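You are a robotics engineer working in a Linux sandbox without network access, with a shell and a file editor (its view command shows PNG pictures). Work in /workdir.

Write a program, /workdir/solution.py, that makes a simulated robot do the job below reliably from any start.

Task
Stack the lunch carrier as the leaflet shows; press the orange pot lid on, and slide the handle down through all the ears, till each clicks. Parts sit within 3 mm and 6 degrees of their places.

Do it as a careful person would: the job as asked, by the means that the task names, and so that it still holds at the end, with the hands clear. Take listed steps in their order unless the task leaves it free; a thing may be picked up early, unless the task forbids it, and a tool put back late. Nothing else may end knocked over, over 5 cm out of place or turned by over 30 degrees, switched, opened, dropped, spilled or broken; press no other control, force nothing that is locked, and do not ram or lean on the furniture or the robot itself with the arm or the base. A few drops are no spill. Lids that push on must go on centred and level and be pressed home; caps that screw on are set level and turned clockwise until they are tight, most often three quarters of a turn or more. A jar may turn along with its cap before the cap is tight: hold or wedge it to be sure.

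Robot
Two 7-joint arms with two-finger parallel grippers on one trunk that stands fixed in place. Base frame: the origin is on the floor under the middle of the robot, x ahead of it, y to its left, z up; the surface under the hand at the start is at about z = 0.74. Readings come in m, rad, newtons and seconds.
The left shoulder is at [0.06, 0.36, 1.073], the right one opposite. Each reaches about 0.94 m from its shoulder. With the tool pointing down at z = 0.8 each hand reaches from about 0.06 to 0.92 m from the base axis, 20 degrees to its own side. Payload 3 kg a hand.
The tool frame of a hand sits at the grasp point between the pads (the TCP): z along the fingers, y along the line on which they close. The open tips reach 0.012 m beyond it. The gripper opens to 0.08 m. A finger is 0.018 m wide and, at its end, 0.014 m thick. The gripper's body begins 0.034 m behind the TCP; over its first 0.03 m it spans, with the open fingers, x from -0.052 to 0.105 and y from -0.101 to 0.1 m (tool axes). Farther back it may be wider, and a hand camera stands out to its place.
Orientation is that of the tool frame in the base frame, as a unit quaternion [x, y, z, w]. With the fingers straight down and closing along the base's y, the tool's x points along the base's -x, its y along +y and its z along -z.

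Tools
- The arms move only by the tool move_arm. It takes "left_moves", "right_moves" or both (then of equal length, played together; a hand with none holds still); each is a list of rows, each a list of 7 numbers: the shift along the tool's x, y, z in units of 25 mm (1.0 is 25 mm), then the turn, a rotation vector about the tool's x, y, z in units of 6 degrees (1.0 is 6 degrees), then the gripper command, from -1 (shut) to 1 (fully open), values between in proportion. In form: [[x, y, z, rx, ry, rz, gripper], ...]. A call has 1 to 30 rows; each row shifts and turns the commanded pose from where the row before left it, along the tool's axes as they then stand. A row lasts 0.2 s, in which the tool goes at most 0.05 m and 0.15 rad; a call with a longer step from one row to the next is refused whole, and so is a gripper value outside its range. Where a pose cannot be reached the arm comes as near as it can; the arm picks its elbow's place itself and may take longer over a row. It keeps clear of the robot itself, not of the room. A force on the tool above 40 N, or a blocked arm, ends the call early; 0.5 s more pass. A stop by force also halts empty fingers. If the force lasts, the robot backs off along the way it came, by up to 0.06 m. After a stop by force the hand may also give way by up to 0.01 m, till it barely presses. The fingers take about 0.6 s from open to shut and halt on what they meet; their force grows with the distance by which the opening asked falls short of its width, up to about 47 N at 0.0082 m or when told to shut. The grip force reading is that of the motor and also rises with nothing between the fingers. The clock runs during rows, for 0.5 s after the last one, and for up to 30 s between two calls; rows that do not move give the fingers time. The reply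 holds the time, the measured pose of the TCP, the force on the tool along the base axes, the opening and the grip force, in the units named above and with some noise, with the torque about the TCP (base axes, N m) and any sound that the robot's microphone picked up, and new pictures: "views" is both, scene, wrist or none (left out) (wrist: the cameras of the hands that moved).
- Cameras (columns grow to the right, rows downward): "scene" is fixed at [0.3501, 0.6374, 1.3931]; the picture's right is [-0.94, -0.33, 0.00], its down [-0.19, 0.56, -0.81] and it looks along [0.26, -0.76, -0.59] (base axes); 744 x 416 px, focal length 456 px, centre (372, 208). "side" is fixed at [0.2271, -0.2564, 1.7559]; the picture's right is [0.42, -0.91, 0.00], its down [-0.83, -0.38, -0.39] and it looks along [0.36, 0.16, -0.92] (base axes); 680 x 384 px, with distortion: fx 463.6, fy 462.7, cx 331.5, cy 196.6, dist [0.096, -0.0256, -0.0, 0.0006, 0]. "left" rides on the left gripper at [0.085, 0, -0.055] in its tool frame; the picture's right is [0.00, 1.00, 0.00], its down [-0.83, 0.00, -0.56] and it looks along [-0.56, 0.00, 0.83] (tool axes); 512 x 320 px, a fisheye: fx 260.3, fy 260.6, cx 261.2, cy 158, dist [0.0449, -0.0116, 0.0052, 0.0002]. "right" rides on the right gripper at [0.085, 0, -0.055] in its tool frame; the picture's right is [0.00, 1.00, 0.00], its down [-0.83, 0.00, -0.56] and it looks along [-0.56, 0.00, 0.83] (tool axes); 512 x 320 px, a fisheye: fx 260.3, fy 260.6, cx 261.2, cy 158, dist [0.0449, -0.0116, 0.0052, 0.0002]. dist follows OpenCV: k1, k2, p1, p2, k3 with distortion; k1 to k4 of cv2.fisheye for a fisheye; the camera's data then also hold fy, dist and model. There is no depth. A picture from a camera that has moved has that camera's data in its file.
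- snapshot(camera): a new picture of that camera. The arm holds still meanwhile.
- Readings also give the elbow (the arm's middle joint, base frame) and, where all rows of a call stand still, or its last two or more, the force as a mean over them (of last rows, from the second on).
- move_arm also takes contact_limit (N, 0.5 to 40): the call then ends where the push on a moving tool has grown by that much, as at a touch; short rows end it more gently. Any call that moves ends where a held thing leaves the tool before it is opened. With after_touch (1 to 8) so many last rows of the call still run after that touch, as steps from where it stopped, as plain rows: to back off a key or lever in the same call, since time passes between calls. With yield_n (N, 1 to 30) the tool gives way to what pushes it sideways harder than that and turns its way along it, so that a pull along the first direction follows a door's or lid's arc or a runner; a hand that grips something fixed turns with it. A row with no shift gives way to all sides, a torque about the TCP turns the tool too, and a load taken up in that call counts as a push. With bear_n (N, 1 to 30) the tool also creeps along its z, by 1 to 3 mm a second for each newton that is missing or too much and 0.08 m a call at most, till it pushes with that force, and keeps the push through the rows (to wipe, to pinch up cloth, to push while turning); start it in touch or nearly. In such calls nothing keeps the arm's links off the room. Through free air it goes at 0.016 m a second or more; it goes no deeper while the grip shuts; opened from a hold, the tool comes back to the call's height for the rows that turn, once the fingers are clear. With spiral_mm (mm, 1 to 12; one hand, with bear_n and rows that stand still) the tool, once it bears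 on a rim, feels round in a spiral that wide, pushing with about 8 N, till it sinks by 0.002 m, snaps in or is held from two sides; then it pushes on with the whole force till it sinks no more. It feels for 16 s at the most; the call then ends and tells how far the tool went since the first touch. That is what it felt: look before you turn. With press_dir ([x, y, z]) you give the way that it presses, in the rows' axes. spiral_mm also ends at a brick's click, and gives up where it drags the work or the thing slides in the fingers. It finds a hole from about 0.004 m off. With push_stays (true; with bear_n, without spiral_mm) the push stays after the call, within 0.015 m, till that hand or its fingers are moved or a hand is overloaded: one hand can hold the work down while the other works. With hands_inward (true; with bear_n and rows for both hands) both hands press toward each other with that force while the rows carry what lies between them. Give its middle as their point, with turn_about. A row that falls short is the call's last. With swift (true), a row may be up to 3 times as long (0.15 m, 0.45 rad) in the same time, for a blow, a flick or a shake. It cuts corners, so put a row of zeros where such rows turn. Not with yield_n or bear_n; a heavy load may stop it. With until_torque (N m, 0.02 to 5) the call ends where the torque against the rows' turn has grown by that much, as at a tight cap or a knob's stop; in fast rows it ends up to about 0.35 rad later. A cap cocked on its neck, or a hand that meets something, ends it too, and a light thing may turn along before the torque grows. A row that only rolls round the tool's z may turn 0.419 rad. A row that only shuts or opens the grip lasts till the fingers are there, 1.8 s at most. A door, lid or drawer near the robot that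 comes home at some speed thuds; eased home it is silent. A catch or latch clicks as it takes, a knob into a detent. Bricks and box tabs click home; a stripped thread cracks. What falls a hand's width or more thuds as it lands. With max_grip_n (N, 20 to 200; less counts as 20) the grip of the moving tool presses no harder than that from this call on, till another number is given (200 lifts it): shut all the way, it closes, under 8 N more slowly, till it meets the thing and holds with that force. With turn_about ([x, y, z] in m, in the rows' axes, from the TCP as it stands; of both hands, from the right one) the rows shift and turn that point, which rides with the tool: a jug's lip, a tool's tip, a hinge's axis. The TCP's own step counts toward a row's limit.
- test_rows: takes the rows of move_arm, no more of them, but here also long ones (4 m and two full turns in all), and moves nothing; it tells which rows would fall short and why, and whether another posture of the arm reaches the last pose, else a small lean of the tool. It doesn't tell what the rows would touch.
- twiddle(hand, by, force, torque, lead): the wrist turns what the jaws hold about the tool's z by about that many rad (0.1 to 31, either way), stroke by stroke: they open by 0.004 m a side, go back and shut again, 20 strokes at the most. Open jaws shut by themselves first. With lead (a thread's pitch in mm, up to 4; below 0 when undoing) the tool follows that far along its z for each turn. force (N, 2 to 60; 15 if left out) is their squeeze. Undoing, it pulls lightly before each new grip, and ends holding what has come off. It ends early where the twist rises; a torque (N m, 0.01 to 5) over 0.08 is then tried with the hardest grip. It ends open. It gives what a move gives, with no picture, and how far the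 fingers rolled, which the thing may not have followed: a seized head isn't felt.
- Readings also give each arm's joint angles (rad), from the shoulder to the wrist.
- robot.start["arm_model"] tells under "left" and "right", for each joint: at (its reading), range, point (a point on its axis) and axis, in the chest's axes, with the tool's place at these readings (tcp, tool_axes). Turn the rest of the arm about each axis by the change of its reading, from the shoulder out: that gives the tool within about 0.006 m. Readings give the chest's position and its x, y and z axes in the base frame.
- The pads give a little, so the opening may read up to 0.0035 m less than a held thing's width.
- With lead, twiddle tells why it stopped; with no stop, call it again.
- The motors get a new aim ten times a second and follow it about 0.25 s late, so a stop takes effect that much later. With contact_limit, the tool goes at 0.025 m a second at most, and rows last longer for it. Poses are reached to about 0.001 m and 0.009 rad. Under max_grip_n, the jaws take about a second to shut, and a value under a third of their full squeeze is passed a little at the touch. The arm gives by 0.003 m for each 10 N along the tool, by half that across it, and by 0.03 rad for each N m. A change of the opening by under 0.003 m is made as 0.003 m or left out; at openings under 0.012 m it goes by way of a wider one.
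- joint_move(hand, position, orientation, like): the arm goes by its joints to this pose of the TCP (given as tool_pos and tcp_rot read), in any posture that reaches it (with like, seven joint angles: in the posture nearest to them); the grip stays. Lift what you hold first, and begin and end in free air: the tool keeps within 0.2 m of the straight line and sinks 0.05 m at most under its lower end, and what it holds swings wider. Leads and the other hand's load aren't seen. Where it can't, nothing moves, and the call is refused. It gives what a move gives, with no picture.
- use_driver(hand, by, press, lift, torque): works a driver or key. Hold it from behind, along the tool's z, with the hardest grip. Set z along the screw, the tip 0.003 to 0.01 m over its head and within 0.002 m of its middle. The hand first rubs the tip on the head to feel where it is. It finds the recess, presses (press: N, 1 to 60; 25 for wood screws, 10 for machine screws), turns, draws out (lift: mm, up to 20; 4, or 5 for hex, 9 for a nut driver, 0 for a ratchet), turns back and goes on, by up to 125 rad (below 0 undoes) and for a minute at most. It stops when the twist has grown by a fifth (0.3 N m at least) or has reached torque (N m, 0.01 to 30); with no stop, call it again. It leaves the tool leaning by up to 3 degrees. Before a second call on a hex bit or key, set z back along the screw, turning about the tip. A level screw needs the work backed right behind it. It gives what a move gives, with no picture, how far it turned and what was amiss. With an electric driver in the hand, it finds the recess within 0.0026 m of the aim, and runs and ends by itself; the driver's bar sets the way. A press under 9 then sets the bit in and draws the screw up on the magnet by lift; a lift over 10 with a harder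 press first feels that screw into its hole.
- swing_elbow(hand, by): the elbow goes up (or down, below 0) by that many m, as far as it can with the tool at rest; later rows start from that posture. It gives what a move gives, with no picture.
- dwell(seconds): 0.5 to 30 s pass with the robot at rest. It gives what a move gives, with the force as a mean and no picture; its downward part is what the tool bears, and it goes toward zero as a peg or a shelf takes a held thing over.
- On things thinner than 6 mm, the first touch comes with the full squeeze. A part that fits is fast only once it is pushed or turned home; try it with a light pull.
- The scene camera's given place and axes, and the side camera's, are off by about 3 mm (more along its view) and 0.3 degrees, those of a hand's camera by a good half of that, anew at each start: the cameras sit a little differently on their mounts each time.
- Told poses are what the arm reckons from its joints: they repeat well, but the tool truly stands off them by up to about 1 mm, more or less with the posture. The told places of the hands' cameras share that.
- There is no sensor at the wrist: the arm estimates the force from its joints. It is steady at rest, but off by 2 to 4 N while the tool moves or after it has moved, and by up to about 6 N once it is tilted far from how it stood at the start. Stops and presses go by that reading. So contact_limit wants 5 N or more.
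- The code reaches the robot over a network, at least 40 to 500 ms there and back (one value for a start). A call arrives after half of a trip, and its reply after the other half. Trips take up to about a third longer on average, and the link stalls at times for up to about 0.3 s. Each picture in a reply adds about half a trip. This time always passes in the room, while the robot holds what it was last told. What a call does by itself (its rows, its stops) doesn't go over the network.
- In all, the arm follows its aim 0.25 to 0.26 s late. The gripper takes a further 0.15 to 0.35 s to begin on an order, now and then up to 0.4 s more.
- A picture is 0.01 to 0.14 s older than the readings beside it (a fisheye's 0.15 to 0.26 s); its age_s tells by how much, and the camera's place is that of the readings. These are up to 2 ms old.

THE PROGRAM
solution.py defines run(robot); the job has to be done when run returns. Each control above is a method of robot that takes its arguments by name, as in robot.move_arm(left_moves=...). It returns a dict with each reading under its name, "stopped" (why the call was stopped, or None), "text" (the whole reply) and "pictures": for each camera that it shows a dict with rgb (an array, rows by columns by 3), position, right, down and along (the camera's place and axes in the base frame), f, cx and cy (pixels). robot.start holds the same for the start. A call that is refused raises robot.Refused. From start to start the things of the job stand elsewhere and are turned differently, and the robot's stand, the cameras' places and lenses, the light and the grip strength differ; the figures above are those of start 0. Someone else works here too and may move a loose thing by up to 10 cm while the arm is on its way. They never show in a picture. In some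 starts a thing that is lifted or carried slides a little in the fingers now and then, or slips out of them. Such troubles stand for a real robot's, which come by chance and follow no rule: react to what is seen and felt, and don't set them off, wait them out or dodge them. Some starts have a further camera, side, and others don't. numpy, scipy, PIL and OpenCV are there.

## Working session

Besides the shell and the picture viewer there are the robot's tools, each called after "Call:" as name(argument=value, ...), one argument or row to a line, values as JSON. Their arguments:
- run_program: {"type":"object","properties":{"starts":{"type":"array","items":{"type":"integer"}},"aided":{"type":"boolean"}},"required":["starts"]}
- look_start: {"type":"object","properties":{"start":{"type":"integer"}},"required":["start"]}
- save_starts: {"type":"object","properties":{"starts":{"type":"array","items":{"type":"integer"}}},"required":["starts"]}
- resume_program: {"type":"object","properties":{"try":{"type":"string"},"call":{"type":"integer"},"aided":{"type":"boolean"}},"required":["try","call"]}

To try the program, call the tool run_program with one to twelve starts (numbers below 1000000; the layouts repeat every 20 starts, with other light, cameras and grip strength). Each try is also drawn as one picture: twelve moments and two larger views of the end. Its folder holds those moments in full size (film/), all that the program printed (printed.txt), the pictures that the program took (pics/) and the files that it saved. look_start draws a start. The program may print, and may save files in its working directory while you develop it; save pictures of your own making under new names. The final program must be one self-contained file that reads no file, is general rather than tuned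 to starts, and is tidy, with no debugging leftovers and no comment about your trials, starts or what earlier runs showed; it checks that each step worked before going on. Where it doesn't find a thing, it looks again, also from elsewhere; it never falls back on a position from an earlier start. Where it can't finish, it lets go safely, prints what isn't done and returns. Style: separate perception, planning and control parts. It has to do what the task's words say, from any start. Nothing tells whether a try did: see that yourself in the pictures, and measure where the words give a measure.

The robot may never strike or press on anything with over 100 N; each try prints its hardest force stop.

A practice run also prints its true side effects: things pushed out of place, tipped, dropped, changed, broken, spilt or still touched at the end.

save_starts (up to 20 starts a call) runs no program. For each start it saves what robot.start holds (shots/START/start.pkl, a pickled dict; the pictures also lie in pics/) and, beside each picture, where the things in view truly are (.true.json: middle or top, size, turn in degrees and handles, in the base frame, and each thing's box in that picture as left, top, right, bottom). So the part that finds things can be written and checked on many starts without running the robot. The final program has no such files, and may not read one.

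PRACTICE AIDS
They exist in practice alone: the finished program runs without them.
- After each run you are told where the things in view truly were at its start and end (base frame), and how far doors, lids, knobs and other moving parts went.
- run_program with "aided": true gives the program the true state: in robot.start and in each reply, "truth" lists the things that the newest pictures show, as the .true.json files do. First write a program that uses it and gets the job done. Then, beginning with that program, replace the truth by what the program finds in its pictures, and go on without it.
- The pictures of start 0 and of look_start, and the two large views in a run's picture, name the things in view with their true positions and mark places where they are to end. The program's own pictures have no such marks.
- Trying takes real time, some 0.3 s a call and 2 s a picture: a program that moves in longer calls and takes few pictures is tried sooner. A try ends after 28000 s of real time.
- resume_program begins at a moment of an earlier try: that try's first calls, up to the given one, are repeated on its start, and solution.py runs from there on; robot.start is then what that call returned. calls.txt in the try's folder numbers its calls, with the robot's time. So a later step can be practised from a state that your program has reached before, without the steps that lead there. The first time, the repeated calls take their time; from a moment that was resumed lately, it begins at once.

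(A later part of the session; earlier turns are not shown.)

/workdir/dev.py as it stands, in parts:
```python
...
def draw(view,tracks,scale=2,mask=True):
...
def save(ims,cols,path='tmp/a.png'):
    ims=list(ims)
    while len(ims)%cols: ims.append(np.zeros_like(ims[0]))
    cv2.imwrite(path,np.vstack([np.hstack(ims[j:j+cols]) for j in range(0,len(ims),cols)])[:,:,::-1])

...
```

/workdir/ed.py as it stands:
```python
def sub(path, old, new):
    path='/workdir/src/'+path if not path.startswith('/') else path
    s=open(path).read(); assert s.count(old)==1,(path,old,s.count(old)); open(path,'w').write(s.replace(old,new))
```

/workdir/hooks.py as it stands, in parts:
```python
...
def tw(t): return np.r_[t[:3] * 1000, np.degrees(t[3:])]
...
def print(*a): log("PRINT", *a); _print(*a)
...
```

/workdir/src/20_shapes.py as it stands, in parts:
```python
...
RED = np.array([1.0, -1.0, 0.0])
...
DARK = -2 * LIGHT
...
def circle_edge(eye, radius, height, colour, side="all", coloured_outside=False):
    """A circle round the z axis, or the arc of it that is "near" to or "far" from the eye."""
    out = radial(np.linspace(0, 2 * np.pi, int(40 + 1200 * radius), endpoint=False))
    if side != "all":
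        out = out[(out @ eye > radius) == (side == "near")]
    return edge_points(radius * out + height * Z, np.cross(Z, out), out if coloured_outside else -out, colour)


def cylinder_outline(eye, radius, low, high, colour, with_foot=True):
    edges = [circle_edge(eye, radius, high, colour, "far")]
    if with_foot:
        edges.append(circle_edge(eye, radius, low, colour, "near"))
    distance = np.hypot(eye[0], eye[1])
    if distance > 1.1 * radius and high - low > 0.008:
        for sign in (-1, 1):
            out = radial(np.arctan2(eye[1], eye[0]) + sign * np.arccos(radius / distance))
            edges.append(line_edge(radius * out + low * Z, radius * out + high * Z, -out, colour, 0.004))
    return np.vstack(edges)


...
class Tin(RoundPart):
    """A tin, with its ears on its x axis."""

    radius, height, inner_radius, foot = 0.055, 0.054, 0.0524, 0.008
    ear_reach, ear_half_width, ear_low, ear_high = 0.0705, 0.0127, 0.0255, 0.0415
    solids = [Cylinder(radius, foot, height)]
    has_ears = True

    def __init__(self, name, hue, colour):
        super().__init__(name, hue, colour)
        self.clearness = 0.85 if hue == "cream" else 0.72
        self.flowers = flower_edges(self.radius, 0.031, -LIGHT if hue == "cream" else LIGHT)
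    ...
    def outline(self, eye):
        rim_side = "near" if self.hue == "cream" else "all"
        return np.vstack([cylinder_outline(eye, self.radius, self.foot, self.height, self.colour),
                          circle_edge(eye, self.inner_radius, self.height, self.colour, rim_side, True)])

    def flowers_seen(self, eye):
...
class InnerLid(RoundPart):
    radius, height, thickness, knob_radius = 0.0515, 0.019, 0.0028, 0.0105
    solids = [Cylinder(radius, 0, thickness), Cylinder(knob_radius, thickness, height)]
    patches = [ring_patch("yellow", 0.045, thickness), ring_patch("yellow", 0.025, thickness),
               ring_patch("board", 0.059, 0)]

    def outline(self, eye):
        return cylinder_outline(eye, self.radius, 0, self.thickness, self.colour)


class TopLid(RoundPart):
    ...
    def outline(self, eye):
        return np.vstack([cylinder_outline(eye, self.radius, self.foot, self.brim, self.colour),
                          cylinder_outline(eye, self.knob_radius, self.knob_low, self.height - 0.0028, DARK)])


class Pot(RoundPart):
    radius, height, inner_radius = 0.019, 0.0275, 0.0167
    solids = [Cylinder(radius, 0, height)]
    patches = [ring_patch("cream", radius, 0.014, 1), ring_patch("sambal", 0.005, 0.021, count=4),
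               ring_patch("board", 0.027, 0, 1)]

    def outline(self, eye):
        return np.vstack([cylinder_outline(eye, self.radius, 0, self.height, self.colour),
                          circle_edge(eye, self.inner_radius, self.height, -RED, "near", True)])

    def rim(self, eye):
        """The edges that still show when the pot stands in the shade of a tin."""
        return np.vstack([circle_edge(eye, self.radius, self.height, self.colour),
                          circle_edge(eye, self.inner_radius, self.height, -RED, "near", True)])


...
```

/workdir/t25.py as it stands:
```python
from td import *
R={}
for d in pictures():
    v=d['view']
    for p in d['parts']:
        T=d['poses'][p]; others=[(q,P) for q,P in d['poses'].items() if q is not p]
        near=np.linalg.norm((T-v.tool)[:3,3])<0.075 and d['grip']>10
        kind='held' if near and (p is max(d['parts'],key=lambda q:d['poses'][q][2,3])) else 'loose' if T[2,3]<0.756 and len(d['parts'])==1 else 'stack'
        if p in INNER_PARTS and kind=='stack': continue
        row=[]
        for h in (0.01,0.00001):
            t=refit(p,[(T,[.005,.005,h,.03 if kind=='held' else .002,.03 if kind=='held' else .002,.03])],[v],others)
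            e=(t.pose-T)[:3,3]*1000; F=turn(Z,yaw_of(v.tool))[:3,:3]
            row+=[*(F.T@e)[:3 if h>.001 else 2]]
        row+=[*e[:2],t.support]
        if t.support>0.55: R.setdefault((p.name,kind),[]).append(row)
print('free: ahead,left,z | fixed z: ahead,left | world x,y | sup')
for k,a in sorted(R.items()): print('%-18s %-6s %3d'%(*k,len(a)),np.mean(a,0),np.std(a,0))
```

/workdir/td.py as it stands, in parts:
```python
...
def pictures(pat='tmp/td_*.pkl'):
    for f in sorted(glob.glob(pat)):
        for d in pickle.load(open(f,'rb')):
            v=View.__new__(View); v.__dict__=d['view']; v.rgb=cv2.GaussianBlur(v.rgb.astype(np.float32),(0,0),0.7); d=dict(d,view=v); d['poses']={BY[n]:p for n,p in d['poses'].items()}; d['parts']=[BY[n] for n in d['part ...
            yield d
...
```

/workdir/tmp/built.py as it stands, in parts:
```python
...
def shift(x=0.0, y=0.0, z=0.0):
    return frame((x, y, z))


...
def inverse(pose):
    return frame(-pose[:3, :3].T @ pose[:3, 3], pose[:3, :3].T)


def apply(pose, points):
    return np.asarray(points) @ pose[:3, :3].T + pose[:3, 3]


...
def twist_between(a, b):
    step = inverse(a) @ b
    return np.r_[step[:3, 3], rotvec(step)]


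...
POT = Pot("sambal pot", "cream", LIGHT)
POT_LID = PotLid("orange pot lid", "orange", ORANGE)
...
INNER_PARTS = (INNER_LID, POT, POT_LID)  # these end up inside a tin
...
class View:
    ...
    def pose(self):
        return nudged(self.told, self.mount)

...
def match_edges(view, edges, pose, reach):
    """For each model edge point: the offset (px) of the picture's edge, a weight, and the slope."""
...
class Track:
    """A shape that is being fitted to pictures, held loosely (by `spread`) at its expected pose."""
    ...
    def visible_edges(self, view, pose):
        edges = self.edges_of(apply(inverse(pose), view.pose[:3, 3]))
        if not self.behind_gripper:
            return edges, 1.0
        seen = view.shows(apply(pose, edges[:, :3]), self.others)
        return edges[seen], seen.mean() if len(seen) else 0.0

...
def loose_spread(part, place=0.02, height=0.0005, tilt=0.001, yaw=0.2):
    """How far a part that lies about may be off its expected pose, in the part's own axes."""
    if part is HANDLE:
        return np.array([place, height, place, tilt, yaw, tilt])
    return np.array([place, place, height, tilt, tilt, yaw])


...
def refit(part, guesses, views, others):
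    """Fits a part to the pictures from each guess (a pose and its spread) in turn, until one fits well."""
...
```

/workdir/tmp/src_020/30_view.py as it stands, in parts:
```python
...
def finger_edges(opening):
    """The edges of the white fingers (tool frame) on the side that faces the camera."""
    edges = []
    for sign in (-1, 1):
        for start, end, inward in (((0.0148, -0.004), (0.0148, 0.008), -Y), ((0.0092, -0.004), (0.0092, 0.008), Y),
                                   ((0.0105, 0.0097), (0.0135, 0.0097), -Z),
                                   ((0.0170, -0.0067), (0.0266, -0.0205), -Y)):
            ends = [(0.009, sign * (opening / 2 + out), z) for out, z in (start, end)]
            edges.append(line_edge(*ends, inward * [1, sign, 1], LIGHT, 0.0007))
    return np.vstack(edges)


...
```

```bash
cd /workdir && python - <<'E'
from ed import sub
sub('30_view.py','''    edges = []
    for sign in (-1, 1):
        for start, end, inward in (((0.0148, -0.004), (0.0148, 0.008), -Y), ((0.0092, -0.004), (0.0092, 0.008), Y),
                                   ((0.0105, 0.0097), (0.0135, 0.0097), -Z),
                                   ((0.0170, -0.0067), (0.0266, -0.0205), -Y)):
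''','''    lines = [((0.01456, -0.004), (0.01456, 0.008), -Y), ((0.00954, -0.004), (0.00954, 0.008), Y),
             ((0.0163, -0.0067), (0.02563, -0.0205), -Y), ((0.00957, -0.0085), (0.01816, -0.0215), Y),
             ((0.0110, 0.00942), (0.0136, 0.00942), -Z)]  # from the pad's face outward, and along the finger
    edges = []
    for sign in (-1, 1):
        for start, end, inward in lines:
''')
E
python td.py '019_*' '020_*' >/dev/null; python t25.py
```

```text
free: ahead,left,z | fixed z: ahead,left | world x,y | sup
cream tin          held     9 [-0.63 -0.21  0.72 -0.61 -0.19 -0.43 -0.43  0.65] [0.61 0.31 0.56 0.6  0.22 0.41 0.54 0.04]
cream tin          loose   50 [-0.82 -0.21  0.71 -0.64 -0.16 -0.54 -0.08  0.84] [0.39 0.37 0.48 0.41 0.37 0.42 0.5  0.1 ]
cream tin          stack   45 [-0.66  0.01  0.07 -0.66 -0.02 -0.48  0.17  0.83] [0.41 0.47 0.7  0.42 0.45 0.45 0.59 0.06]
cream top lid      held    37 [-0.6   0.04  0.54 -0.4  -0.09 -0.39 -0.14  0.71] [0.35 0.35 0.39 0.38 0.33 0.36 0.35 0.09]
cream top lid      loose   46 [-0.66 -0.08  1.09 -0.09 -0.16 -0.06 -0.18  0.92] [0.3  0.47 0.39 0.44 0.45 0.46 0.42 0.11]
cream top lid      stack   47 [-0.79  0.04  1.16 -0.09 -0.05 -0.09 -0.09  0.88] [0.31 0.41 0.41 0.6  0.41 0.58 0.43 0.11]
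green tin          held    45 [-0.47  0.01 -0.57 -0.47  0.02 -0.34  0.12  0.68] [0.45 0.48 0.71 0.45 0.59 0.4  0.69 0.05]
green tin          loose   34 [-0.65  0.04 -0.   -0.67  0.05 -0.57 -0.32  0.77] [0.52 0.52 0.6  0.54 0.53 0.48 0.6  0.06]
green tin          stack   88 [-0.56 -0.06 -0.64 -0.65 -0.01 -0.58  0.02  0.72] [0.57 0.49 2.41 0.47 0.46 0.42 0.59 0.1 ]
orange pot lid     held    32 [-1.47 -0.05  1.14  0.05  0.06  0.02  0.08  0.86] [0.5  0.4  0.54 0.64 0.43 0.62 0.44 0.09]
orange pot lid     loose   32 [-1.11  0.02  1.46 -0.09  0.1  -0.17  0.07  0.86] [0.41 0.35 0.53 0.37 0.44 0.37 0.42 0.07]
red tin            held    43 [-0.55  0.06 -0.86 -0.59  0.01 -0.49 -0.02  0.7 ] [0.44 0.45 0.51 0.47 0.53 0.42 0.66 0.06]
red tin            loose   32 [-0.62 -0.04 -0.29 -0.7  -0.02 -0.51 -0.32  0.77] [0.42 0.48 0.83 0.44 0.5  0.55 0.52 0.05]
red tin            stack  111 [-0.74 -0.07 -0.87 -0.71 -0.04 -0.66 -0.11  0.78] [0.38 0.44 2.52 0.36 0.43 0.33 0.51 0.07]
sambal pot         held    30 [ 1.59  0.07 -0.17  1.41  0.21  1.38  0.25  0.85] [0.49 0.47 0.57 0.71 0.47 0.73 0.52 0.1 ]
sambal pot         loose   32 [-0.09 -0.    0.39  0.19  0.02  0.17 -0.    0.96] [0.35 0.42 0.44 0.5  0.43 0.48 0.46 0.04]
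yellow inner lid   held    36 [-0.38 -0.19  0.82  0.23 -0.4   0.14 -0.42  0.77] [0.39 0.3  0.55 0.59 0.52 0.58 0.55 0.14]
yellow inner lid   loose   50 [-0.41 -0.08  0.93  0.04 -0.11  0.01 -0.11  0.86] [0.36 0.33 0.39 0.42 0.46 0.42 0.46 0.13]
```

```bash
cd /workdir && python - <<'E'
from ed import sub
sub('30_view.py','''    lines = [((0.01456, -0.004), (0.01456, 0.008), -Y), ((0.00954, -0.004), (0.00954, 0.008), Y),
             ((0.0163, -0.0067), (0.02563, -0.0205), -Y), ((0.00957, -0.0085), (0.01816, -0.0215), Y),
             ((0.0110, 0.00942), (0.0136, 0.00942), -Z)]  # from the pad's face outward, and along the finger
''','''    lines = [((0.01456, -0.0035), (0.01456, 0.0085), -Y), ((0.00954, -0.0035), (0.00954, 0.0085), Y),
             ((0.01630, -0.0061), (0.02563, -0.0199), -Y), ((0.00957, -0.0079), (0.01816, -0.0209), Y),
             ((0.01100, 0.0100), (0.01360, 0.0100), -Z)]  # from the pad's face outward, and along the finger
''')
sub('30_view.py','ends = [(0.009, sign','ends = [(0.0084, sign')
E
python td.py '019_*' '020_*' >/dev/null; python t25.py
```

```text
free: ahead,left,z | fixed z: ahead,left | world x,y | sup
cream tin          held    10 [-0.14 -0.2   0.31 -0.03 -0.24 -0.01 -0.28  0.71] [0.54 0.52 0.4  0.58 0.75 0.46 0.82 0.1 ]
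cream tin          loose   50 [-0.21 -0.21  0.13 -0.2  -0.19 -0.24 -0.17  0.88] [0.39 0.37 0.48 0.4  0.41 0.41 0.39 0.06]
cream tin          stack   45 [-0.05  0.01 -0.55 -0.18  0.02 -0.05  0.06  0.83] [0.41 0.47 0.65 0.43 0.48 0.46 0.48 0.06]
cream top lid      held    47 [-0.02  0.08  0.12  0.07  0.04  0.05  0.05  0.76] [0.32 0.36 0.49 0.32 0.35 0.3  0.36 0.08]
cream top lid      loose   48 [-0.04 -0.09  0.53  0.22 -0.11  0.21 -0.03  0.98] [0.3  0.47 0.4  0.38 0.46 0.42 0.44 0.03]
cream top lid      stack   47 [-0.19  0.04  0.57  0.12  0.01  0.12  0.    0.95] [0.31 0.41 0.41 0.48 0.41 0.47 0.43 0.04]
green tin          held    42 [ 0.14  0.   -1.05  0.01  0.03  0.13 -0.04  0.67] [0.45 0.48 0.67 0.45 0.57 0.42 0.58 0.05]
green tin          loose   34 [-0.04  0.04 -0.6  -0.21  0.14 -0.45 -0.04  0.72] [0.52 0.52 0.61 0.54 0.6  0.48 0.53 0.07]
green tin          stack   88 [ 0.06 -0.04 -1.34 -0.15 -0.01 -0.09 -0.01  0.71] [0.55 0.46 1.88 0.49 0.47 0.42 0.54 0.1 ]
orange pot lid     held    32 [-0.92 -0.06  0.58 -0.15 -0.03 -0.16 -0.04  0.9 ] [0.5  0.4  0.53 0.62 0.42 0.62 0.43 0.08]
orange pot lid     loose   32 [-0.52  0.02  0.88  0.11  0.04  0.05  0.06  0.93] [0.4  0.35 0.53 0.36 0.36 0.36 0.37 0.05]
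red tin            held    41 [ 0.06  0.04 -1.36 -0.13 -0.   -0.08 -0.03  0.67] [0.45 0.45 0.45 0.47 0.63 0.36 0.7  0.08]
red tin            loose   32 [-0.   -0.04 -0.89 -0.26 -0.02 -0.26 -0.2   0.74] [0.43 0.49 0.8  0.47 0.58 0.6  0.41 0.05]
red tin            stack  111 [-0.12 -0.07 -1.53 -0.18 -0.05 -0.14 -0.08  0.75] [0.39 0.44 2.51 0.36 0.44 0.33 0.47 0.06]
sambal pot         held    30 [ 2.18  0.07 -0.76  1.47  0.32  1.41  0.36  0.78] [0.49 0.48 0.57 0.67 0.48 0.69 0.57 0.11]
sambal pot         loose   32 [ 0.51 -0.   -0.2   0.36 -0.01  0.32 -0.02  0.96] [0.35 0.42 0.45 0.51 0.42 0.47 0.48 0.02]
yellow inner lid   held    36 [ 0.22 -0.19  0.23  0.4  -0.26  0.33 -0.32  0.89] [0.39 0.3  0.55 0.56 0.32 0.53 0.38 0.12]
yellow inner lid   loose   52 [ 0.2  -0.08  0.37  0.4  -0.08  0.38 -0.12  0.96] [0.36 0.33 0.41 0.44 0.36 0.43 0.38 0.07]
```

```bash
cd /workdir && cat > t28.py <<'E'
from td import *
ims=[]
for want in (POT,POT_LID):
  n=0
  for d in pictures('tmp/td_020_start5[0-2]*.pkl'):
    v=d['view']
    if want in d['parts'] and d['grip']>10 and n<3 and d['k']%2==0:
        T=d['poses'][want]; t=refit(want,[(T,[.002,.002,.002,.01,.01,.03])],[v],[]); print(tw(twist_between(T,t.pose)))
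        t.pose=T; v.rgb=255*(v.rgb/255)**0.7
        ims.append(draw(v,[t],3,mask=False)[::-1,::-1][440:960,540:1040]); n+=1
save(ims,3)
E
python t28.py
```

```text
[-0.88  1.17 -0.05  0.22  0.48 -0.  ]
[-1.35  1.17 -0.57  0.23  0.18  0.  ]
[0.06 1.95 0.31 0.16 0.15 0.  ]
[-0.1  -0.02 -0.44 -0.11 -0.02 -0.  ]
[-0.35 -0.27 -0.38 -0.27 -0.07 -0.  ]
[ 0.39  0.04 -0.02 -0.09  0.1   0.  ]
```

View /workdir/tmp/a.png

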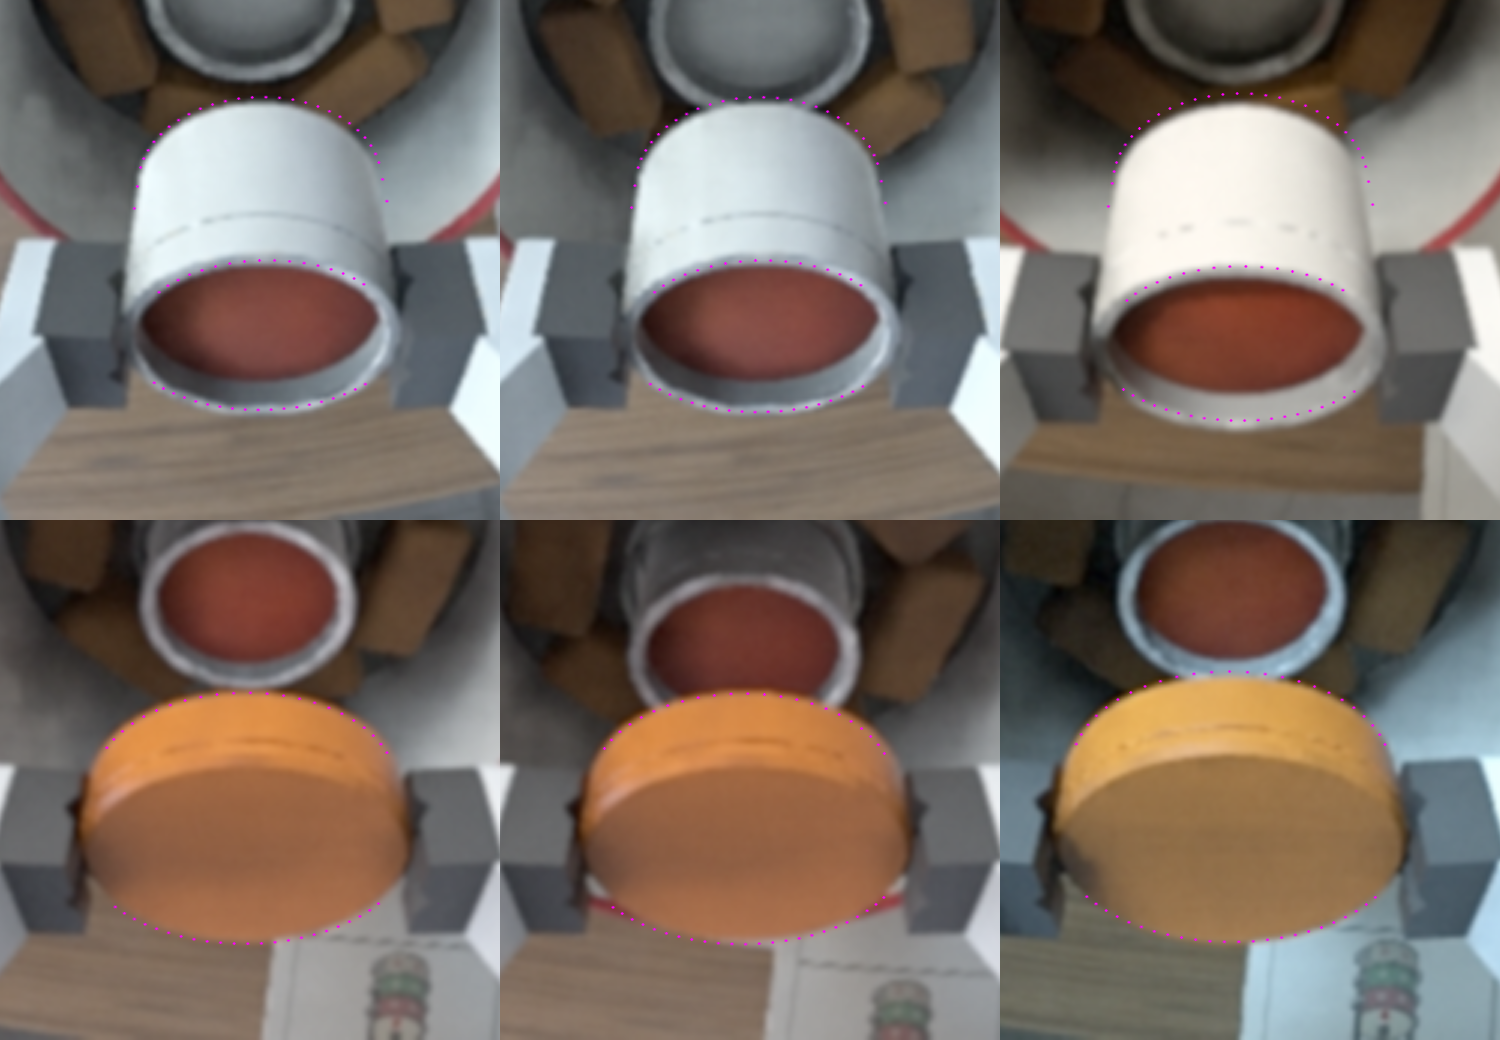

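```bash
cd /workdir && cat > t29.py <<'E'
from td import *
R={}
for d in pictures():
    v=d['view']
    for p in d['parts']:
        T=d['poses'][p]; others=[(q,P) for q,P in d['poses'].items() if q is not p]
        near=np.linalg.norm((T-v.tool)[:3,3])<0.075 and d['grip']>10
        kind='held' if near and (p is max(d['parts'],key=lambda q:d['poses'][q][2,3])) else 'loose' if T[2,3]<0.756 and len(d['parts'])==1 else 'stack'
        if p in INNER_PARTS and kind=='stack': continue
        e=Track(p.outline,T,[v],None,others).visible_edges(v,T)[0]
        if len(e)<5: continue
        off,w,sl=match_edges(v,e,T,4); out=e[:,:3]*[1,1,0]; r=np.linalg.norm(out,axis=1); s=((sl@T[:3,:3])*out).sum(1)/r; sz=sl[:,2]
        eye=apply(inverse(T),v.pose[:3,3]); nearside=(out@eye)>r*r
        key=[(round(r[i]*1e3,1),'side' if abs(e[i,5])>.9 else round(e[i,2]*1e3,1),'near' if nearside[i] and abs(e[i,5])<.9 else 'far') for i in range(len(e))]
        for k in set(key):
            m=np.array([x==k for x in key])&(w>0.6)&(abs(s)>300)
            if m.sum()>3: R.setdefault((p.name,str(k),kind),[]).append((np.median(off[m]/s[m])*1000,np.median(off[m]*np.sign(s[m]))))
for k,a in sorted(R.items()): a=np.array(a); print('%-18s %-24s %-6s %3d  dr %5.2f mm  %5.2f px  sd %.2f'%(*k,len(a),*np.median(a,0),a[:,0].std()))
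E
python t29.py
```

```text
cream tin          (np.float64(52.4), np.float64(54.0), 'near') held    11  dr  0.14 mm   0.39 px  sd 0.52
cream tin          (np.float64(52.4), np.float64(54.0), 'near') loose   47  dr  0.48 mm   1.07 px  sd 0.40
cream tin          (np.float64(52.4), np.float64(54.0), 'near') stack   30  dr  0.47 mm   0.91 px  sd 0.48
cream tin          (np.float64(55.0), 'side', 'far') held    11  dr -0.01 mm  -0.03 px  sd 0.26
cream tin          (np.float64(55.0), 'side', 'far') loose   47  dr  0.06 mm   0.11 px  sd 0.35
cream tin          (np.float64(55.0), 'side', 'far') stack   45  dr -0.12 mm  -0.21 px  sd 0.27
cream tin          (np.float64(55.0), np.float64(54.0), 'far') held    11  dr  0.47 mm   0.38 px  sd 1.32
cream tin          (np.float64(55.0), np.float64(54.0), 'far') loose   50  dr  0.01 mm   0.01 px  sd 0.59
cream tin          (np.float64(55.0), np.float64(54.0), 'far') stack   14  dr -0.26 mm  -0.44 px  sd 0.32
cream tin          (np.float64(55.0), np.float64(8.0), 'near') held    11  dr  0.22 mm   0.50 px  sd 0.46
cream tin          (np.float64(55.0), np.float64(8.0), 'near') loose   47  dr  0.31 mm   0.50 px  sd 0.36
cream tin          (np.float64(55.0), np.float64(8.0), 'near') stack   45  dr  0.33 mm   0.56 px  sd 0.37
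cream top lid      (np.float64(10.7), 'side', 'far') loose   48  dr  0.01 mm   0.00 px  sd 0.09
cream top lid      (np.float64(10.7), 'side', 'far') stack   47  dr  0.01 mm   0.02 px  sd 0.14
cream top lid      (np.float64(10.7), np.float64(16.4), 'near') held    50  dr -0.17 mm  -0.31 px  sd 0.59
cream top lid      (np.float64(10.7), np.float64(16.4), 'near') loose   48  dr -0.19 mm  -0.30 px  sd 0.35
cream top lid      (np.float64(10.7), np.float64(16.4), 'near') stack   47  dr -0.02 mm  -0.03 px  sd 0.41
cream top lid      (np.float64(10.7), np.float64(30.2), 'far') held    50  dr  2.11 mm   2.72 px  sd 0.64
cream top lid      (np.float64(10.7), np.float64(30.2), 'far') loose   48  dr  0.41 mm   0.59 px  sd 0.37
cream top lid      (np.float64(10.7), np.float64(30.2), 'far') stack   47  dr  0.19 mm   0.29 px  sd 0.37
cream top lid      (np.float64(55.0), np.float64(6.8), 'near') held    50  dr -0.02 mm  -0.05 px  sd 0.33
cream top lid      (np.float64(55.0), np.float64(6.8), 'near') loose   48  dr  0.03 mm   0.06 px  sd 0.30
cream top lid      (np.float64(55.0), np.float64(6.8), 'near') stack   47  dr  0.14 mm   0.27 px  sd 0.31
cream top lid      (np.float64(55.0), np.float64(8.0), 'far') held    50  dr  0.09 mm   0.16 px  sd 0.38
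cream top lid      (np.float64(55.0), np.float64(8.0), 'far') loose   48  dr  0.40 mm   0.43 px  sd 0.40
cream top lid      (np.float64(55.0), np.float64(8.0), 'far') stack   47  dr  0.26 mm   0.28 px  sd 0.39
green tin          (np.float64(52.4), np.float64(54.0), 'far') held    45  dr -3.88 mm  -2.87 px  sd 1.36
green tin          (np.float64(52.4), np.float64(54.0), 'far') loose   35  dr -1.83 mm  -2.22 px  sd 0.61
green tin          (np.float64(52.4), np.float64(54.0), 'far') stack   30  dr -0.56 mm  -0.74 px  sd 1.35
green tin          (np.float64(52.4), np.float64(54.0), 'near') held    45  dr  0.57 mm   1.66 px  sd 0.46
green tin          (np.float64(52.4), np.float64(54.0), 'near') loose   35  dr  0.84 mm   1.78 px  sd 0.32
green tin          (np.float64(52.4), np.float64(54.0), 'near') stack   75  dr  0.96 mm   2.13 px  sd 0.59
green tin          (np.float64(55.0), 'side', 'far') held    45  dr -0.04 mm  -0.09 px  sd 0.28
green tin          (np.float64(55.0), 'side', 'far') loose   34  dr  0.05 mm   0.04 px  sd 0.38
green tin          (np.float64(55.0), 'side', 'far') stack   90  dr -0.00 mm  -0.01 px  sd 0.38
green tin          (np.float64(55.0), np.float64(54.0), 'far') held    45  dr -0.10 mm  -0.09 px  sd 1.32
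green tin          (np.float64(55.0), np.float64(54.0), 'far') loose   35  dr -0.39 mm  -0.38 px  sd 0.70
green tin          (np.float64(55.0), np.float64(54.0), 'far') stack   55  dr -0.08 mm  -0.13 px  sd 0.46
green tin          (np.float64(55.0), np.float64(8.0), 'near') held    45  dr  0.39 mm   0.92 px  sd 0.45
green tin          (np.float64(55.0), np.float64(8.0), 'near') loose   35  dr  0.25 mm   0.45 px  sd 0.43
green tin          (np.float64(55.0), np.float64(8.0), 'near') stack   90  dr  0.21 mm   0.35 px  sd 0.49
orange pot lid     (np.float64(21.3), 'side', 'far') loose   32  dr  0.52 mm   1.07 px  sd 0.14
orange pot lid     (np.float64(21.3), np.float64(0.0), 'near') held    32  dr  0.02 mm   0.04 px  sd 0.37
orange pot lid     (np.float64(21.3), np.float64(0.0), 'near') loose   32  dr  0.01 mm   0.03 px  sd 0.28
orange pot lid     (np.float64(21.3), np.float64(11.5), 'far') held    32  dr -0.41 mm  -0.43 px  sd 0.81
orange pot lid     (np.float64(21.3), np.float64(11.5), 'far') loose   32  dr  0.19 mm   0.27 px  sd 0.31
red tin            (np.float64(52.4), np.float64(54.0), 'far') held    45  dr -3.16 mm  -2.47 px  sd 1.53
red tin            (np.float64(52.4), np.float64(54.0), 'far') loose   32  dr -1.70 mm  -2.11 px  sd 0.84
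red tin            (np.float64(52.4), np.float64(54.0), 'far') stack   87  dr -0.66 mm  -1.21 px  sd 1.36
red tin            (np.float64(52.4), np.float64(54.0), 'near') held    41  dr  0.71 mm   2.21 px  sd 0.53
red tin            (np.float64(52.4), np.float64(54.0), 'near') loose   32  dr  0.90 mm   1.86 px  sd 0.44
red tin            (np.float64(52.4), np.float64(54.0), 'near') stack  115  dr  0.66 mm   1.52 px  sd 0.61
red tin            (np.float64(55.0), 'side', 'far') held    45  dr -0.08 mm  -0.22 px  sd 0.38
red tin            (np.float64(55.0), 'side', 'far') loose   32  dr -0.02 mm  -0.04 px  sd 0.33
red tin            (np.float64(55.0), 'side', 'far') stack  131  dr  0.08 mm   0.13 px  sd 0.26
red tin            (np.float64(55.0), np.float64(54.0), 'far') held    45  dr  0.58 mm   0.35 px  sd 1.59
red tin            (np.float64(55.0), np.float64(54.0), 'far') loose   32  dr -0.28 mm  -0.25 px  sd 0.55
red tin            (np.float64(55.0), np.float64(54.0), 'far') stack   98  dr -0.05 mm  -0.08 px  sd 0.41
red tin            (np.float64(55.0), np.float64(8.0), 'near') held    45  dr  0.38 mm   0.87 px  sd 0.47
red tin            (np.float64(55.0), np.float64(8.0), 'near') loose   32  dr  0.46 mm   0.76 px  sd 0.48
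red tin            (np.float64(55.0), np.float64(8.0), 'near') stack  131  dr  0.28 mm   0.48 px  sd 0.35
sambal pot         (np.float64(16.7), np.float64(27.5), 'near') held    30  dr -0.91 mm  -1.81 px  sd 0.65
sambal pot         (np.float64(16.7), np.float64(27.5), 'near') loose   32  dr -0.20 mm  -0.33 px  sd 0.44
sambal pot         (np.float64(19.0), 'side', 'far') held    10  dr -0.82 mm  -1.93 px  sd 0.25
sambal pot         (np.float64(19.0), 'side', 'far') loose   32  dr  0.01 mm   0.02 px  sd 0.11
sambal pot         (np.float64(19.0), np.float64(0.0), 'near') held    30  dr -1.11 mm  -2.26 px  sd 0.38
sambal pot         (np.float64(19.0), np.float64(0.0), 'near') loose   32  dr -0.55 mm  -0.85 px  sd 0.36
sambal pot         (np.float64(19.0), np.float64(27.5), 'far') held    30  dr  0.61 mm   0.74 px  sd 0.95
sambal pot         (np.float64(19.0), np.float64(27.5), 'far') loose   32  dr  0.02 mm   0.03 px  sd 0.40
yellow inner lid   (np.float64(51.5), np.float64(0.0), 'near') held    36  dr -0.38 mm  -1.08 px  sd 0.44
yellow inner lid   (np.float64(51.5), np.float64(0.0), 'near') loose   51  dr -0.30 mm  -0.58 px  sd 0.37
yellow inner lid   (np.float64(51.5), np.float64(2.8), 'far') held    36  dr  0.22 mm   0.31 px  sd 0.45
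yellow inner lid   (np.float64(51.5), np.float64(2.8), 'far') loose   52  dr  0.34 mm   0.42 px  sd 0.37
```

```bash
cd /workdir && python - <<'E'
from ed import sub
sub('20_shapes.py','radius, height, inner_radius, foot = 0.055, 0.054, 0.0524, 0.008','radius, height, inner_radius, foot = 0.055, 0.054, 0.0531, 0.0076')
sub('20_shapes.py','''        rim_side = "near" if self.hue == "cream" else "all"
        return np.vstack([cylinder_outline(eye, self.radius, self.foot, self.height, self.colour),
                          circle_edge(eye, self.inner_radius, self.height, self.colour, rim_side, True)])
''','''        edges = [cylinder_outline(eye, self.radius, self.foot, self.height, self.colour),
                 circle_edge(eye, self.inner_radius, self.height, self.colour, "near", True)]
        if self.hue != "cream":  # the colour reaches a little way down the cream inside
            edges.append(circle_edge(eye, self.inner_radius, self.height - 0.0019, self.colour, "far", True))
        return np.vstack(edges)
''')
sub('20_shapes.py','''def cylinder_outline(eye, radius, low, high, colour, with_foot=True):
    edges = [circle_edge(eye, radius, high, colour, "far")]
    if with_foot:
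        edges.append(circle_edge(eye, radius, low, colour, "near"))
''','''def cylinder_outline(eye, radius, low, high, colour):
    edges = [circle_edge(eye, radius, high, colour, "far"), circle_edge(eye, radius, low, colour, "near")]
''')
sub('20_shapes.py','return cylinder_outline(eye, self.radius, 0, self.thickness, self.colour)','return cylinder_outline(eye, self.radius, 0.0004, self.thickness, self.colour)')
sub('20_shapes.py','0.0515, 0.019, 0.0028, 0.0105','0.0515, 0.019, 0.0030, 0.0105')
sub('20_shapes.py','self.height - 0.0028, DARK','self.height - 0.0022, DARK')
sub('20_shapes.py','''cylinder_outline(eye, self.radius, 0, self.height, self.colour),
                          circle_edge(eye, self.inner_radius, self.height, -RED''','''cylinder_outline(eye, self.radius, 0.0009, self.height, self.colour),
                          circle_edge(eye, self.inner_radius, self.height, -RED''')
sub('20_shapes.py','0.019, 0.0275, 0.0167','0.019, 0.0275, 0.0163')
E
grep -n "with_foot\|False)" src/20_shapes.py; sed -i 's/key=\[(round(r\[i\]\*1e3,1),/key=[(float(round(r[i]*1e3,1)),/; s/else round(e\[i,2\]\*1e3,1)/else float(round(e[i,2]*1e3,1))/' t29.py; python t29.py | grep -E "53.1|7.6|pot  |30.8|yellow"; python t25.py
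```

```text
28:def circle_edge(eye, radius, height, colour, side="all", coloured_outside=False):
30:    out = radial(np.linspace(0, 2 * np.pi, int(40 + 1200 * radius), endpoint=False))
71:    out = radial(np.linspace(0, 2 * np.pi, count, endpoint=False))
cream tin          (53.1, 54.0, 'near')     held    11  dr -0.49 mm  -1.46 px  sd 0.49
cream tin          (53.1, 54.0, 'near')     loose   47  dr -0.21 mm  -0.45 px  sd 0.40
cream tin          (53.1, 54.0, 'near')     stack   30  dr -0.17 mm  -0.32 px  sd 0.61
cream tin          (55.0, 7.6, 'near')      held    11  dr  0.08 mm   0.19 px  sd 0.48
cream tin          (55.0, 7.6, 'near')      loose   47  dr  0.20 mm   0.37 px  sd 0.37
cream tin          (55.0, 7.6, 'near')      stack   45  dr  0.24 mm   0.38 px  sd 0.38
cream top lid      (10.7, 30.8, 'far')      held    50  dr  1.16 mm   1.51 px  sd 0.80
cream top lid      (10.7, 30.8, 'far')      loose   48  dr -0.03 mm  -0.04 px  sd 0.37
cream top lid      (10.7, 30.8, 'far')      stack   47  dr -0.25 mm  -0.39 px  sd 0.39
green tin          (53.1, 52.1, 'far')      held    45  dr -0.39 mm  -0.30 px  sd 1.13
green tin          (53.1, 52.1, 'far')      loose   35  dr -0.73 mm  -0.81 px  sd 0.68
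green tin          (53.1, 52.1, 'far')      stack   43  dr -0.33 mm  -0.49 px  sd 0.54
green tin          (53.1, 54.0, 'near')     held    45  dr  0.10 mm   0.29 px  sd 0.59
green tin          (53.1, 54.0, 'near')     loose   35  dr  0.16 mm   0.38 px  sd 0.30
green tin          (53.1, 54.0, 'near')     stack   75  dr  0.47 mm   1.03 px  sd 0.60
green tin          (55.0, 7.6, 'near')      held    45  dr  0.24 mm   0.56 px  sd 0.45
green tin          (55.0, 7.6, 'near')      loose   35  dr  0.15 mm   0.23 px  sd 0.44
green tin          (55.0, 7.6, 'near')      stack   90  dr  0.14 mm   0.23 px  sd 0.50
red tin            (53.1, 52.1, 'far')      held    45  dr  0.31 mm   0.17 px  sd 1.32
red tin            (53.1, 52.1, 'far')      loose   32  dr -0.68 mm  -0.69 px  sd 0.64
red tin            (53.1, 52.1, 'far')      stack   77  dr -0.53 mm  -0.95 px  sd 0.41
red tin            (53.1, 54.0, 'near')     held    45  dr  0.42 mm   1.26 px  sd 0.57
red tin            (53.1, 54.0, 'near')     loose   32  dr  0.23 mm   0.54 px  sd 0.45
red tin            (53.1, 54.0, 'near')     stack  128  dr  0.25 mm   0.62 px  sd 0.74
red tin            (55.0, 7.6, 'near')      held    45  dr  0.24 mm   0.54 px  sd 0.48
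red tin            (55.0, 7.6, 'near')      loose   32  dr  0.36 mm   0.59 px  sd 0.48
red tin            (55.0, 7.6, 'near')      stack  131  dr  0.21 mm   0.38 px  sd 0.35
sambal pot         (16.3, 27.5, 'near')     held    30  dr -0.52 mm  -1.08 px  sd 0.66
sambal pot         (16.3, 27.5, 'near')     loose   32  dr  0.21 mm   0.36 px  sd 0.43
sambal pot         (19.0, 'side', 'far')    held     8  dr -0.78 mm  -1.86 px  sd 0.16
sambal pot         (19.0, 'side', 'far')    loose   32  dr  0.02 mm   0.04 px  sd 0.11
sambal pot         (19.0, 0.9, 'near')      held    30  dr -0.52 mm  -1.04 px  sd 0.47
sambal pot         (19.0, 0.9, 'near')      loose   32  dr -0.10 mm  -0.15 px  sd 0.35
sambal pot         (19.0, 27.5, 'far')      held    30  dr  0.61 mm   0.74 px  sd 0.95
sambal pot         (19.0, 27.5, 'far')      loose   32  dr  0.02 mm   0.03 px  sd 0.40
yellow inner lid   (51.5, 0.4, 'near')      held    36  dr -0.22 mm  -0.66 px  sd 0.45
yellow inner lid   (51.5, 0.4, 'near')      loose   51  dr -0.21 mm  -0.39 px  sd 0.36
yellow inner lid   (51.5, 3.0, 'far')       held    36  dr  0.04 mm   0.05 px  sd 0.45
yellow inner lid   (51.5, 3.0, 'far')       loose   52  dr  0.18 mm   0.24 px  sd 0.37
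free: ahead,left,z | fixed z: ahead,left | world x,y | sup
cream tin          held    11 [-0.22 -0.16  0.44 -0.14  0.07 -0.2  -0.01  0.68] [0.58 0.48 0.52 0.56 0.79 0.48 0.83 0.08]
cream tin          loose   50 [-0.09 -0.17  0.16 -0.07 -0.15 -0.13 -0.15  0.86] [0.42 0.37 0.5  0.43 0.41 0.41 0.4  0.07]
cream tin          stack   45 [-0.13  0.04  0.08 -0.11  0.01  0.    0.02  0.8 ] [0.55 0.47 1.06 0.42 0.47 0.45 0.45 0.07]
cream top lid      held    47 [-0.02  0.08  0.14  0.07  0.04  0.05  0.05  0.8 ] [0.32 0.36 0.49 0.33 0.35 0.31 0.37 0.09]
cream top lid      loose   48 [-0.03 -0.09  0.45  0.14 -0.1   0.14 -0.05  0.98] [0.3  0.47 0.42 0.35 0.46 0.4  0.43 0.03]
cream top lid      stack   47 [-0.18  0.04  0.52 -0.02  0.02 -0.03 -0.    0.95] [0.31 0.41 0.44 0.36 0.4  0.35 0.41 0.03]
green tin          held    45 [ 0.02  0.   -0.21 -0.07  0.12  0.11  0.04  0.77] [0.43 0.45 0.4  0.49 0.77 0.39 0.82 0.06]
green tin          loose   34 [ 0.04  0.06 -0.42 -0.09  0.22 -0.41  0.02  0.87] [0.49 0.46 0.49 0.49 0.61 0.47 0.54 0.08]
green tin          stack   90 [ 0.13 -0.03 -1.04 -0.09 -0.03 -0.06 -0.05  0.78] [0.62 0.48 1.27 0.48 0.48 0.42 0.54 0.08]
orange pot lid     held    32 [-0.92 -0.06  0.58 -0.15 -0.03 -0.16 -0.04  0.9 ] [0.5  0.4  0.53 0.62 0.42 0.62 0.43 0.08]
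orange pot lid     loose   32 [-0.52  0.02  0.88  0.11  0.04  0.05  0.06  0.93] [0.4  0.35 0.53 0.36 0.36 0.36 0.37 0.05]
red tin            held    45 [-0.13  0.   -0.07 -0.1  -0.02 -0.02 -0.08  0.8 ] [0.42 0.45 0.48 0.54 0.74 0.42 0.81 0.09]
red tin            loose   32 [-0.04 -0.04 -0.28 -0.13 -0.02 -0.19 -0.17  0.89] [0.45 0.48 0.4  0.5  0.61 0.62 0.42 0.06]
red tin            stack  111 [-0.04 -0.1  -0.76 -0.06 -0.08 -0.02 -0.1   0.82] [0.39 0.44 1.33 0.4  0.46 0.36 0.49 0.07]
sambal pot         held    30 [ 1.02  0.07 -0.16  0.87  0.31  0.82  0.31  0.81] [0.47 0.53 0.56 0.76 0.53 0.79 0.56 0.1 ]
sambal pot         loose   32 [-0.09 -0.02  0.3   0.09 -0.02  0.08 -0.04  0.97] [0.37 0.42 0.49 0.46 0.43 0.44 0.45 0.02]
yellow inner lid   held    36 [ 0.17 -0.18  0.02  0.21 -0.18  0.16 -0.22  0.91] [0.39 0.3  0.55 0.55 0.3  0.52 0.35 0.1 ]
yellow inner lid   loose   52 [ 0.16 -0.08  0.19  0.27 -0.08  0.26 -0.11  0.98] [0.36 0.33 0.41 0.43 0.35 0.42 0.35 0.04]
```

```bash
cd /workdir && cat > t30.py <<'E'
from td import *
R={}; bad=[]
for d in pictures():
    v=d['view']
    for p in d['parts']:
        T=d['poses'][p]; others=[(q,P) for q,P in d['poses'].items() if q is not p]
        near=np.linalg.norm((T-v.tool)[:3,3])<0.075 and d['grip']>10
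        kind='held' if near and (p is max(d['parts'],key=lambda q:d['poses'][q][2,3])) else 'loose' if T[2,3]<0.756 and len(d['parts'])==1 else 'stack'
        if p in INNER_PARTS and kind=='stack': continue
        top=max(d['parts'],key=lambda q:d['poses'][q][2,3])
        if kind=='stack' and top is not p: kind+=' under '+top.name+(' seated' if d['poses'][top][2,3]-T[2,3]<0.05 else '')
        t=refit(p,[(T@shift(.001,-.001),loose_spread(p, place=0.004, height=0.0003, yaw=0.05) if kind[0]=='s' else [.005,.005,.003,.03,.03,.03])],[v],others)
        e=tw(twist_between(T,t.pose))
        R.setdefault((p.name,kind),[]).append((t.support,t.share,np.hypot(*e[:2]),abs(e[5])))
        if t.support<0.55 or np.hypot(*e[:2])>1.8: bad.append((d['name'],d['k'],p,kind,round(t.support,2),round(t.share,2),e))
for k,a in sorted(R.items()): a=np.array(a); print('%-16s %-38s %3d'%(*k,len(a)),'sup',np.percentile(a[:,0],[0,10,50]),'share',a[:,1].min().round(2),'err',np.percentile(a[:,2],[50,100]),'yaw',np.percentile(a[:,3],[50,100]))
for b in bad: print(*b)
E
python t30.py
```

```text
cream tin        held                                    11 sup [0.58 0.59 0.77] share 0.67 err [0.62 1.19] yaw [0.25 0.56]
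cream tin        loose                                   50 sup [0.7  0.82 0.88] share 0.68 err [0.53 1.3 ] yaw [0.27 1.  ]
cream tin        stack under green tin                   30 sup [0.66 0.71 0.78] share 0.58 err [0.62 0.95] yaw [0.33 0.93]
cream tin        stack under green tin seated            15 sup [0.69 0.8  0.86] share 0.4 err [0.6  1.09] yaw [0.28 0.94]
cream top lid    held                                    50 sup [0.76 0.81 0.85] share 0.66 err [0.41 1.17] yaw [0. 0.]
cream top lid    loose                                   48 sup [0.96 0.98 0.99] share 0.93 err [0.49 1.17] yaw [0. 0.]
cream top lid    stack                                   47 sup [0.89 0.93 0.95] share 0.91 err [0.48 1.04] yaw [0. 0.]
green tin        held                                    45 sup [0.76 0.78 0.8 ] share 0.64 err [0.55 1.46] yaw [0.23 0.75]
green tin        loose                                   35 sup [0.81 0.86 0.91] share 0.8 err [0.54 1.73] yaw [0.21 0.72]
green tin        stack                                   15 sup [0.78 0.83 0.89] share 0.89 err [0.52 1.05] yaw [0.56 0.94]
green tin        stack under red tin                     30 sup [0.57 0.65 0.78] share 0.41 err [0.64 1.36] yaw [0.27 0.97]
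green tin        stack under red tin seated              15 sup [0.67 0.72 0.83] share 0.28 err [0.5  1.32] yaw [0.35 0.89]
green tin        stack under yellow inner lid            30 sup [0.66 0.68 0.71] share 0.42 err [0.56 1.13] yaw [0.27 0.94]
orange pot lid   held                                    32 sup [0.8  0.82 0.93] share 0.67 err [0.98 1.94] yaw [0. 0.]
orange pot lid   loose                                   32 sup [0.93 0.96 0.99] share 1.0 err [0.82 1.42] yaw [0. 0.]
red tin          held                                    45 sup [0.71 0.73 0.85] share 0.61 err [0.53 1.31] yaw [0.28 0.67]
red tin          loose                                   32 sup [0.77 0.86 0.94] share 0.86 err [0.47 1.7 ] yaw [0.28 0.53]
red tin          stack                                   15 sup [0.75 0.79 0.88] share 0.89 err [0.55 1.73] yaw [0.19 1.03]
red tin          stack under cream top lid               32 sup [0.66 0.68 0.74] share 0.33 err [0.55 1.02] yaw [0.35 1.93]
red tin          stack under cream top lid seated        22 sup [0.29 0.31 0.41] share 0.23 err [0.61 1.96] yaw [0.24 1.76]
red tin          stack under orange pot lid              32 sup [0.71 0.77 0.83] share 0.64 err [0.52 1.08] yaw [0.32 0.98]
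red tin          stack under sambal pot                  30 sup [0.73 0.83 0.88] share 0.67 err [0.48 1.35] yaw [0.26 1.07]
sambal pot       held                                    30 sup [0.69 0.74 0.89] share 0.65 err [1.03 2.05] yaw [0. 0.]
sambal pot       loose                                   32 sup [0.91 0.95 0.98] share 1.0 err [0.47 1.07] yaw [0. 0.]
yellow inner lid held                                    36 sup [0.97 0.97 0.98] share 0.72 err [0.51 1.15] yaw [0. 0.]
yellow inner lid loose                                   52 sup [0.95 0.98 0.99] share 0.58 err [0.42 0.94] yaw [0. 0.]
019_start0 264 red tin stack under cream top lid seated 0.44 0.57 [-0.32 -0.4  -0.06  0.   -0.   -0.65]
019_start0 269 red tin stack under cream top lid seated 0.29 0.68 [-1.82  0.04 -0.04  0.   -0.   -0.  ]
019_start0 294 red tin stack under cream top lid seated 0.31 0.68 [-1.85 -0.07 -0.04  0.   -0.   -0.  ]
019_start0 319 red tin stack under cream top lid seated 0.31 0.68 [-1.83  0.04 -0.05  0.   -0.   -0.  ]
019_start0 337 red tin stack under cream top lid seated 0.29 0.68 [-1.95  0.19 -0.04  0.   -0.   -0.  ]
019_start3 125 sambal pot held 0.79 0.67 [ 0.67  1.77 -0.97 -0.27 -0.54  0.  ]
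019_start3 148 orange pot lid held 0.88 0.68 [ 0.65  1.82  1.03  0.96 -0.54 -0.  ]
019_start3 192 red tin stack under cream top lid seated 0.4 0.55 [-0.29  0.48 -0.   -0.    0.   -0.61]
019_start3 199 red tin stack under cream top lid seated 0.43 0.64 [ 0.04  0.4   0.02  0.    0.   -0.17]
019_start5 224 red tin stack under cream top lid seated 0.45 0.56 [-0.52 -0.11  0.02  0.   -0.   -0.25]
019_start5 229 red tin stack under cream top lid seated 0.4 0.67 [-0.78 -0.03  0.04 -0.   -0.   -0.24]
020_start41 150 red tin stack under cream top lid seated 0.4 0.56 [ 0.47 -0.57  0.03  0.    0.    0.73]
020_start44 273 red tin stack under cream top lid seated 0.34 0.56 [ 0.68 -0.82  0.02  0.    0.    1.5 ]
020_start46 120 sambal pot held 0.72 0.67 [-0.55  1.87 -0.57 -0.22  0.43 -0.  ]
020_start46 122 sambal pot held 0.74 0.66 [ 0.21  2.04 -0.96  0.24  0.19  0.  ]
020_start46 179 red tin stack under cream top lid seated 0.48 0.56 [ 0.2  -0.63  0.08  0.    0.   -0.03]
020_start47 150 sambal pot held 0.92 0.67 [ 1.78 -0.75 -0.34 -0.99 -0.77 -0.  ]
020_start47 260 red tin stack under cream top lid seated 0.45 0.58 [ 0.06 -0.15 -0.03 -0.   -0.    0.41]
020_start48 168 red tin stack under cream top lid seated 0.4 0.53 [-0.48 -0.2  -0.02  0.   -0.    0.4 ]
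020_start49 181 red tin stack under cream top lid seated 0.46 0.57 [ 0.22  0.18 -0.03 -0.    0.   -0.31]
020_start51 147 orange pot lid held 0.81 0.7 [ 1.87  0.12  0.98 -0.7  -1.21  0.  ]
020_start51 180 red tin stack under cream top lid seated 0.41 0.57 [-0.33 -0.54  0.06 -0.   -0.    0.08]
020_start52 164 red tin stack under cream top lid seated 0.37 0.54 [-0.22 -0.32  0.   -0.   -0.    0.51]
020_start53 180 red tin stack under cream top lid seated 0.41 0.56 [ 0.31 -0.81  0.05  0.    0.    0.13]
020_start53 212 red tin stack under cream top lid seated 0.37 0.57 [ 1.51 -0.21 -0.06  0.    0.01 -1.76]
020_start54 212 red tin stack under cream top lid seated 0.43 0.55 [ 0.32  0.26  0.01  0.    0.   -0.1 ]
```

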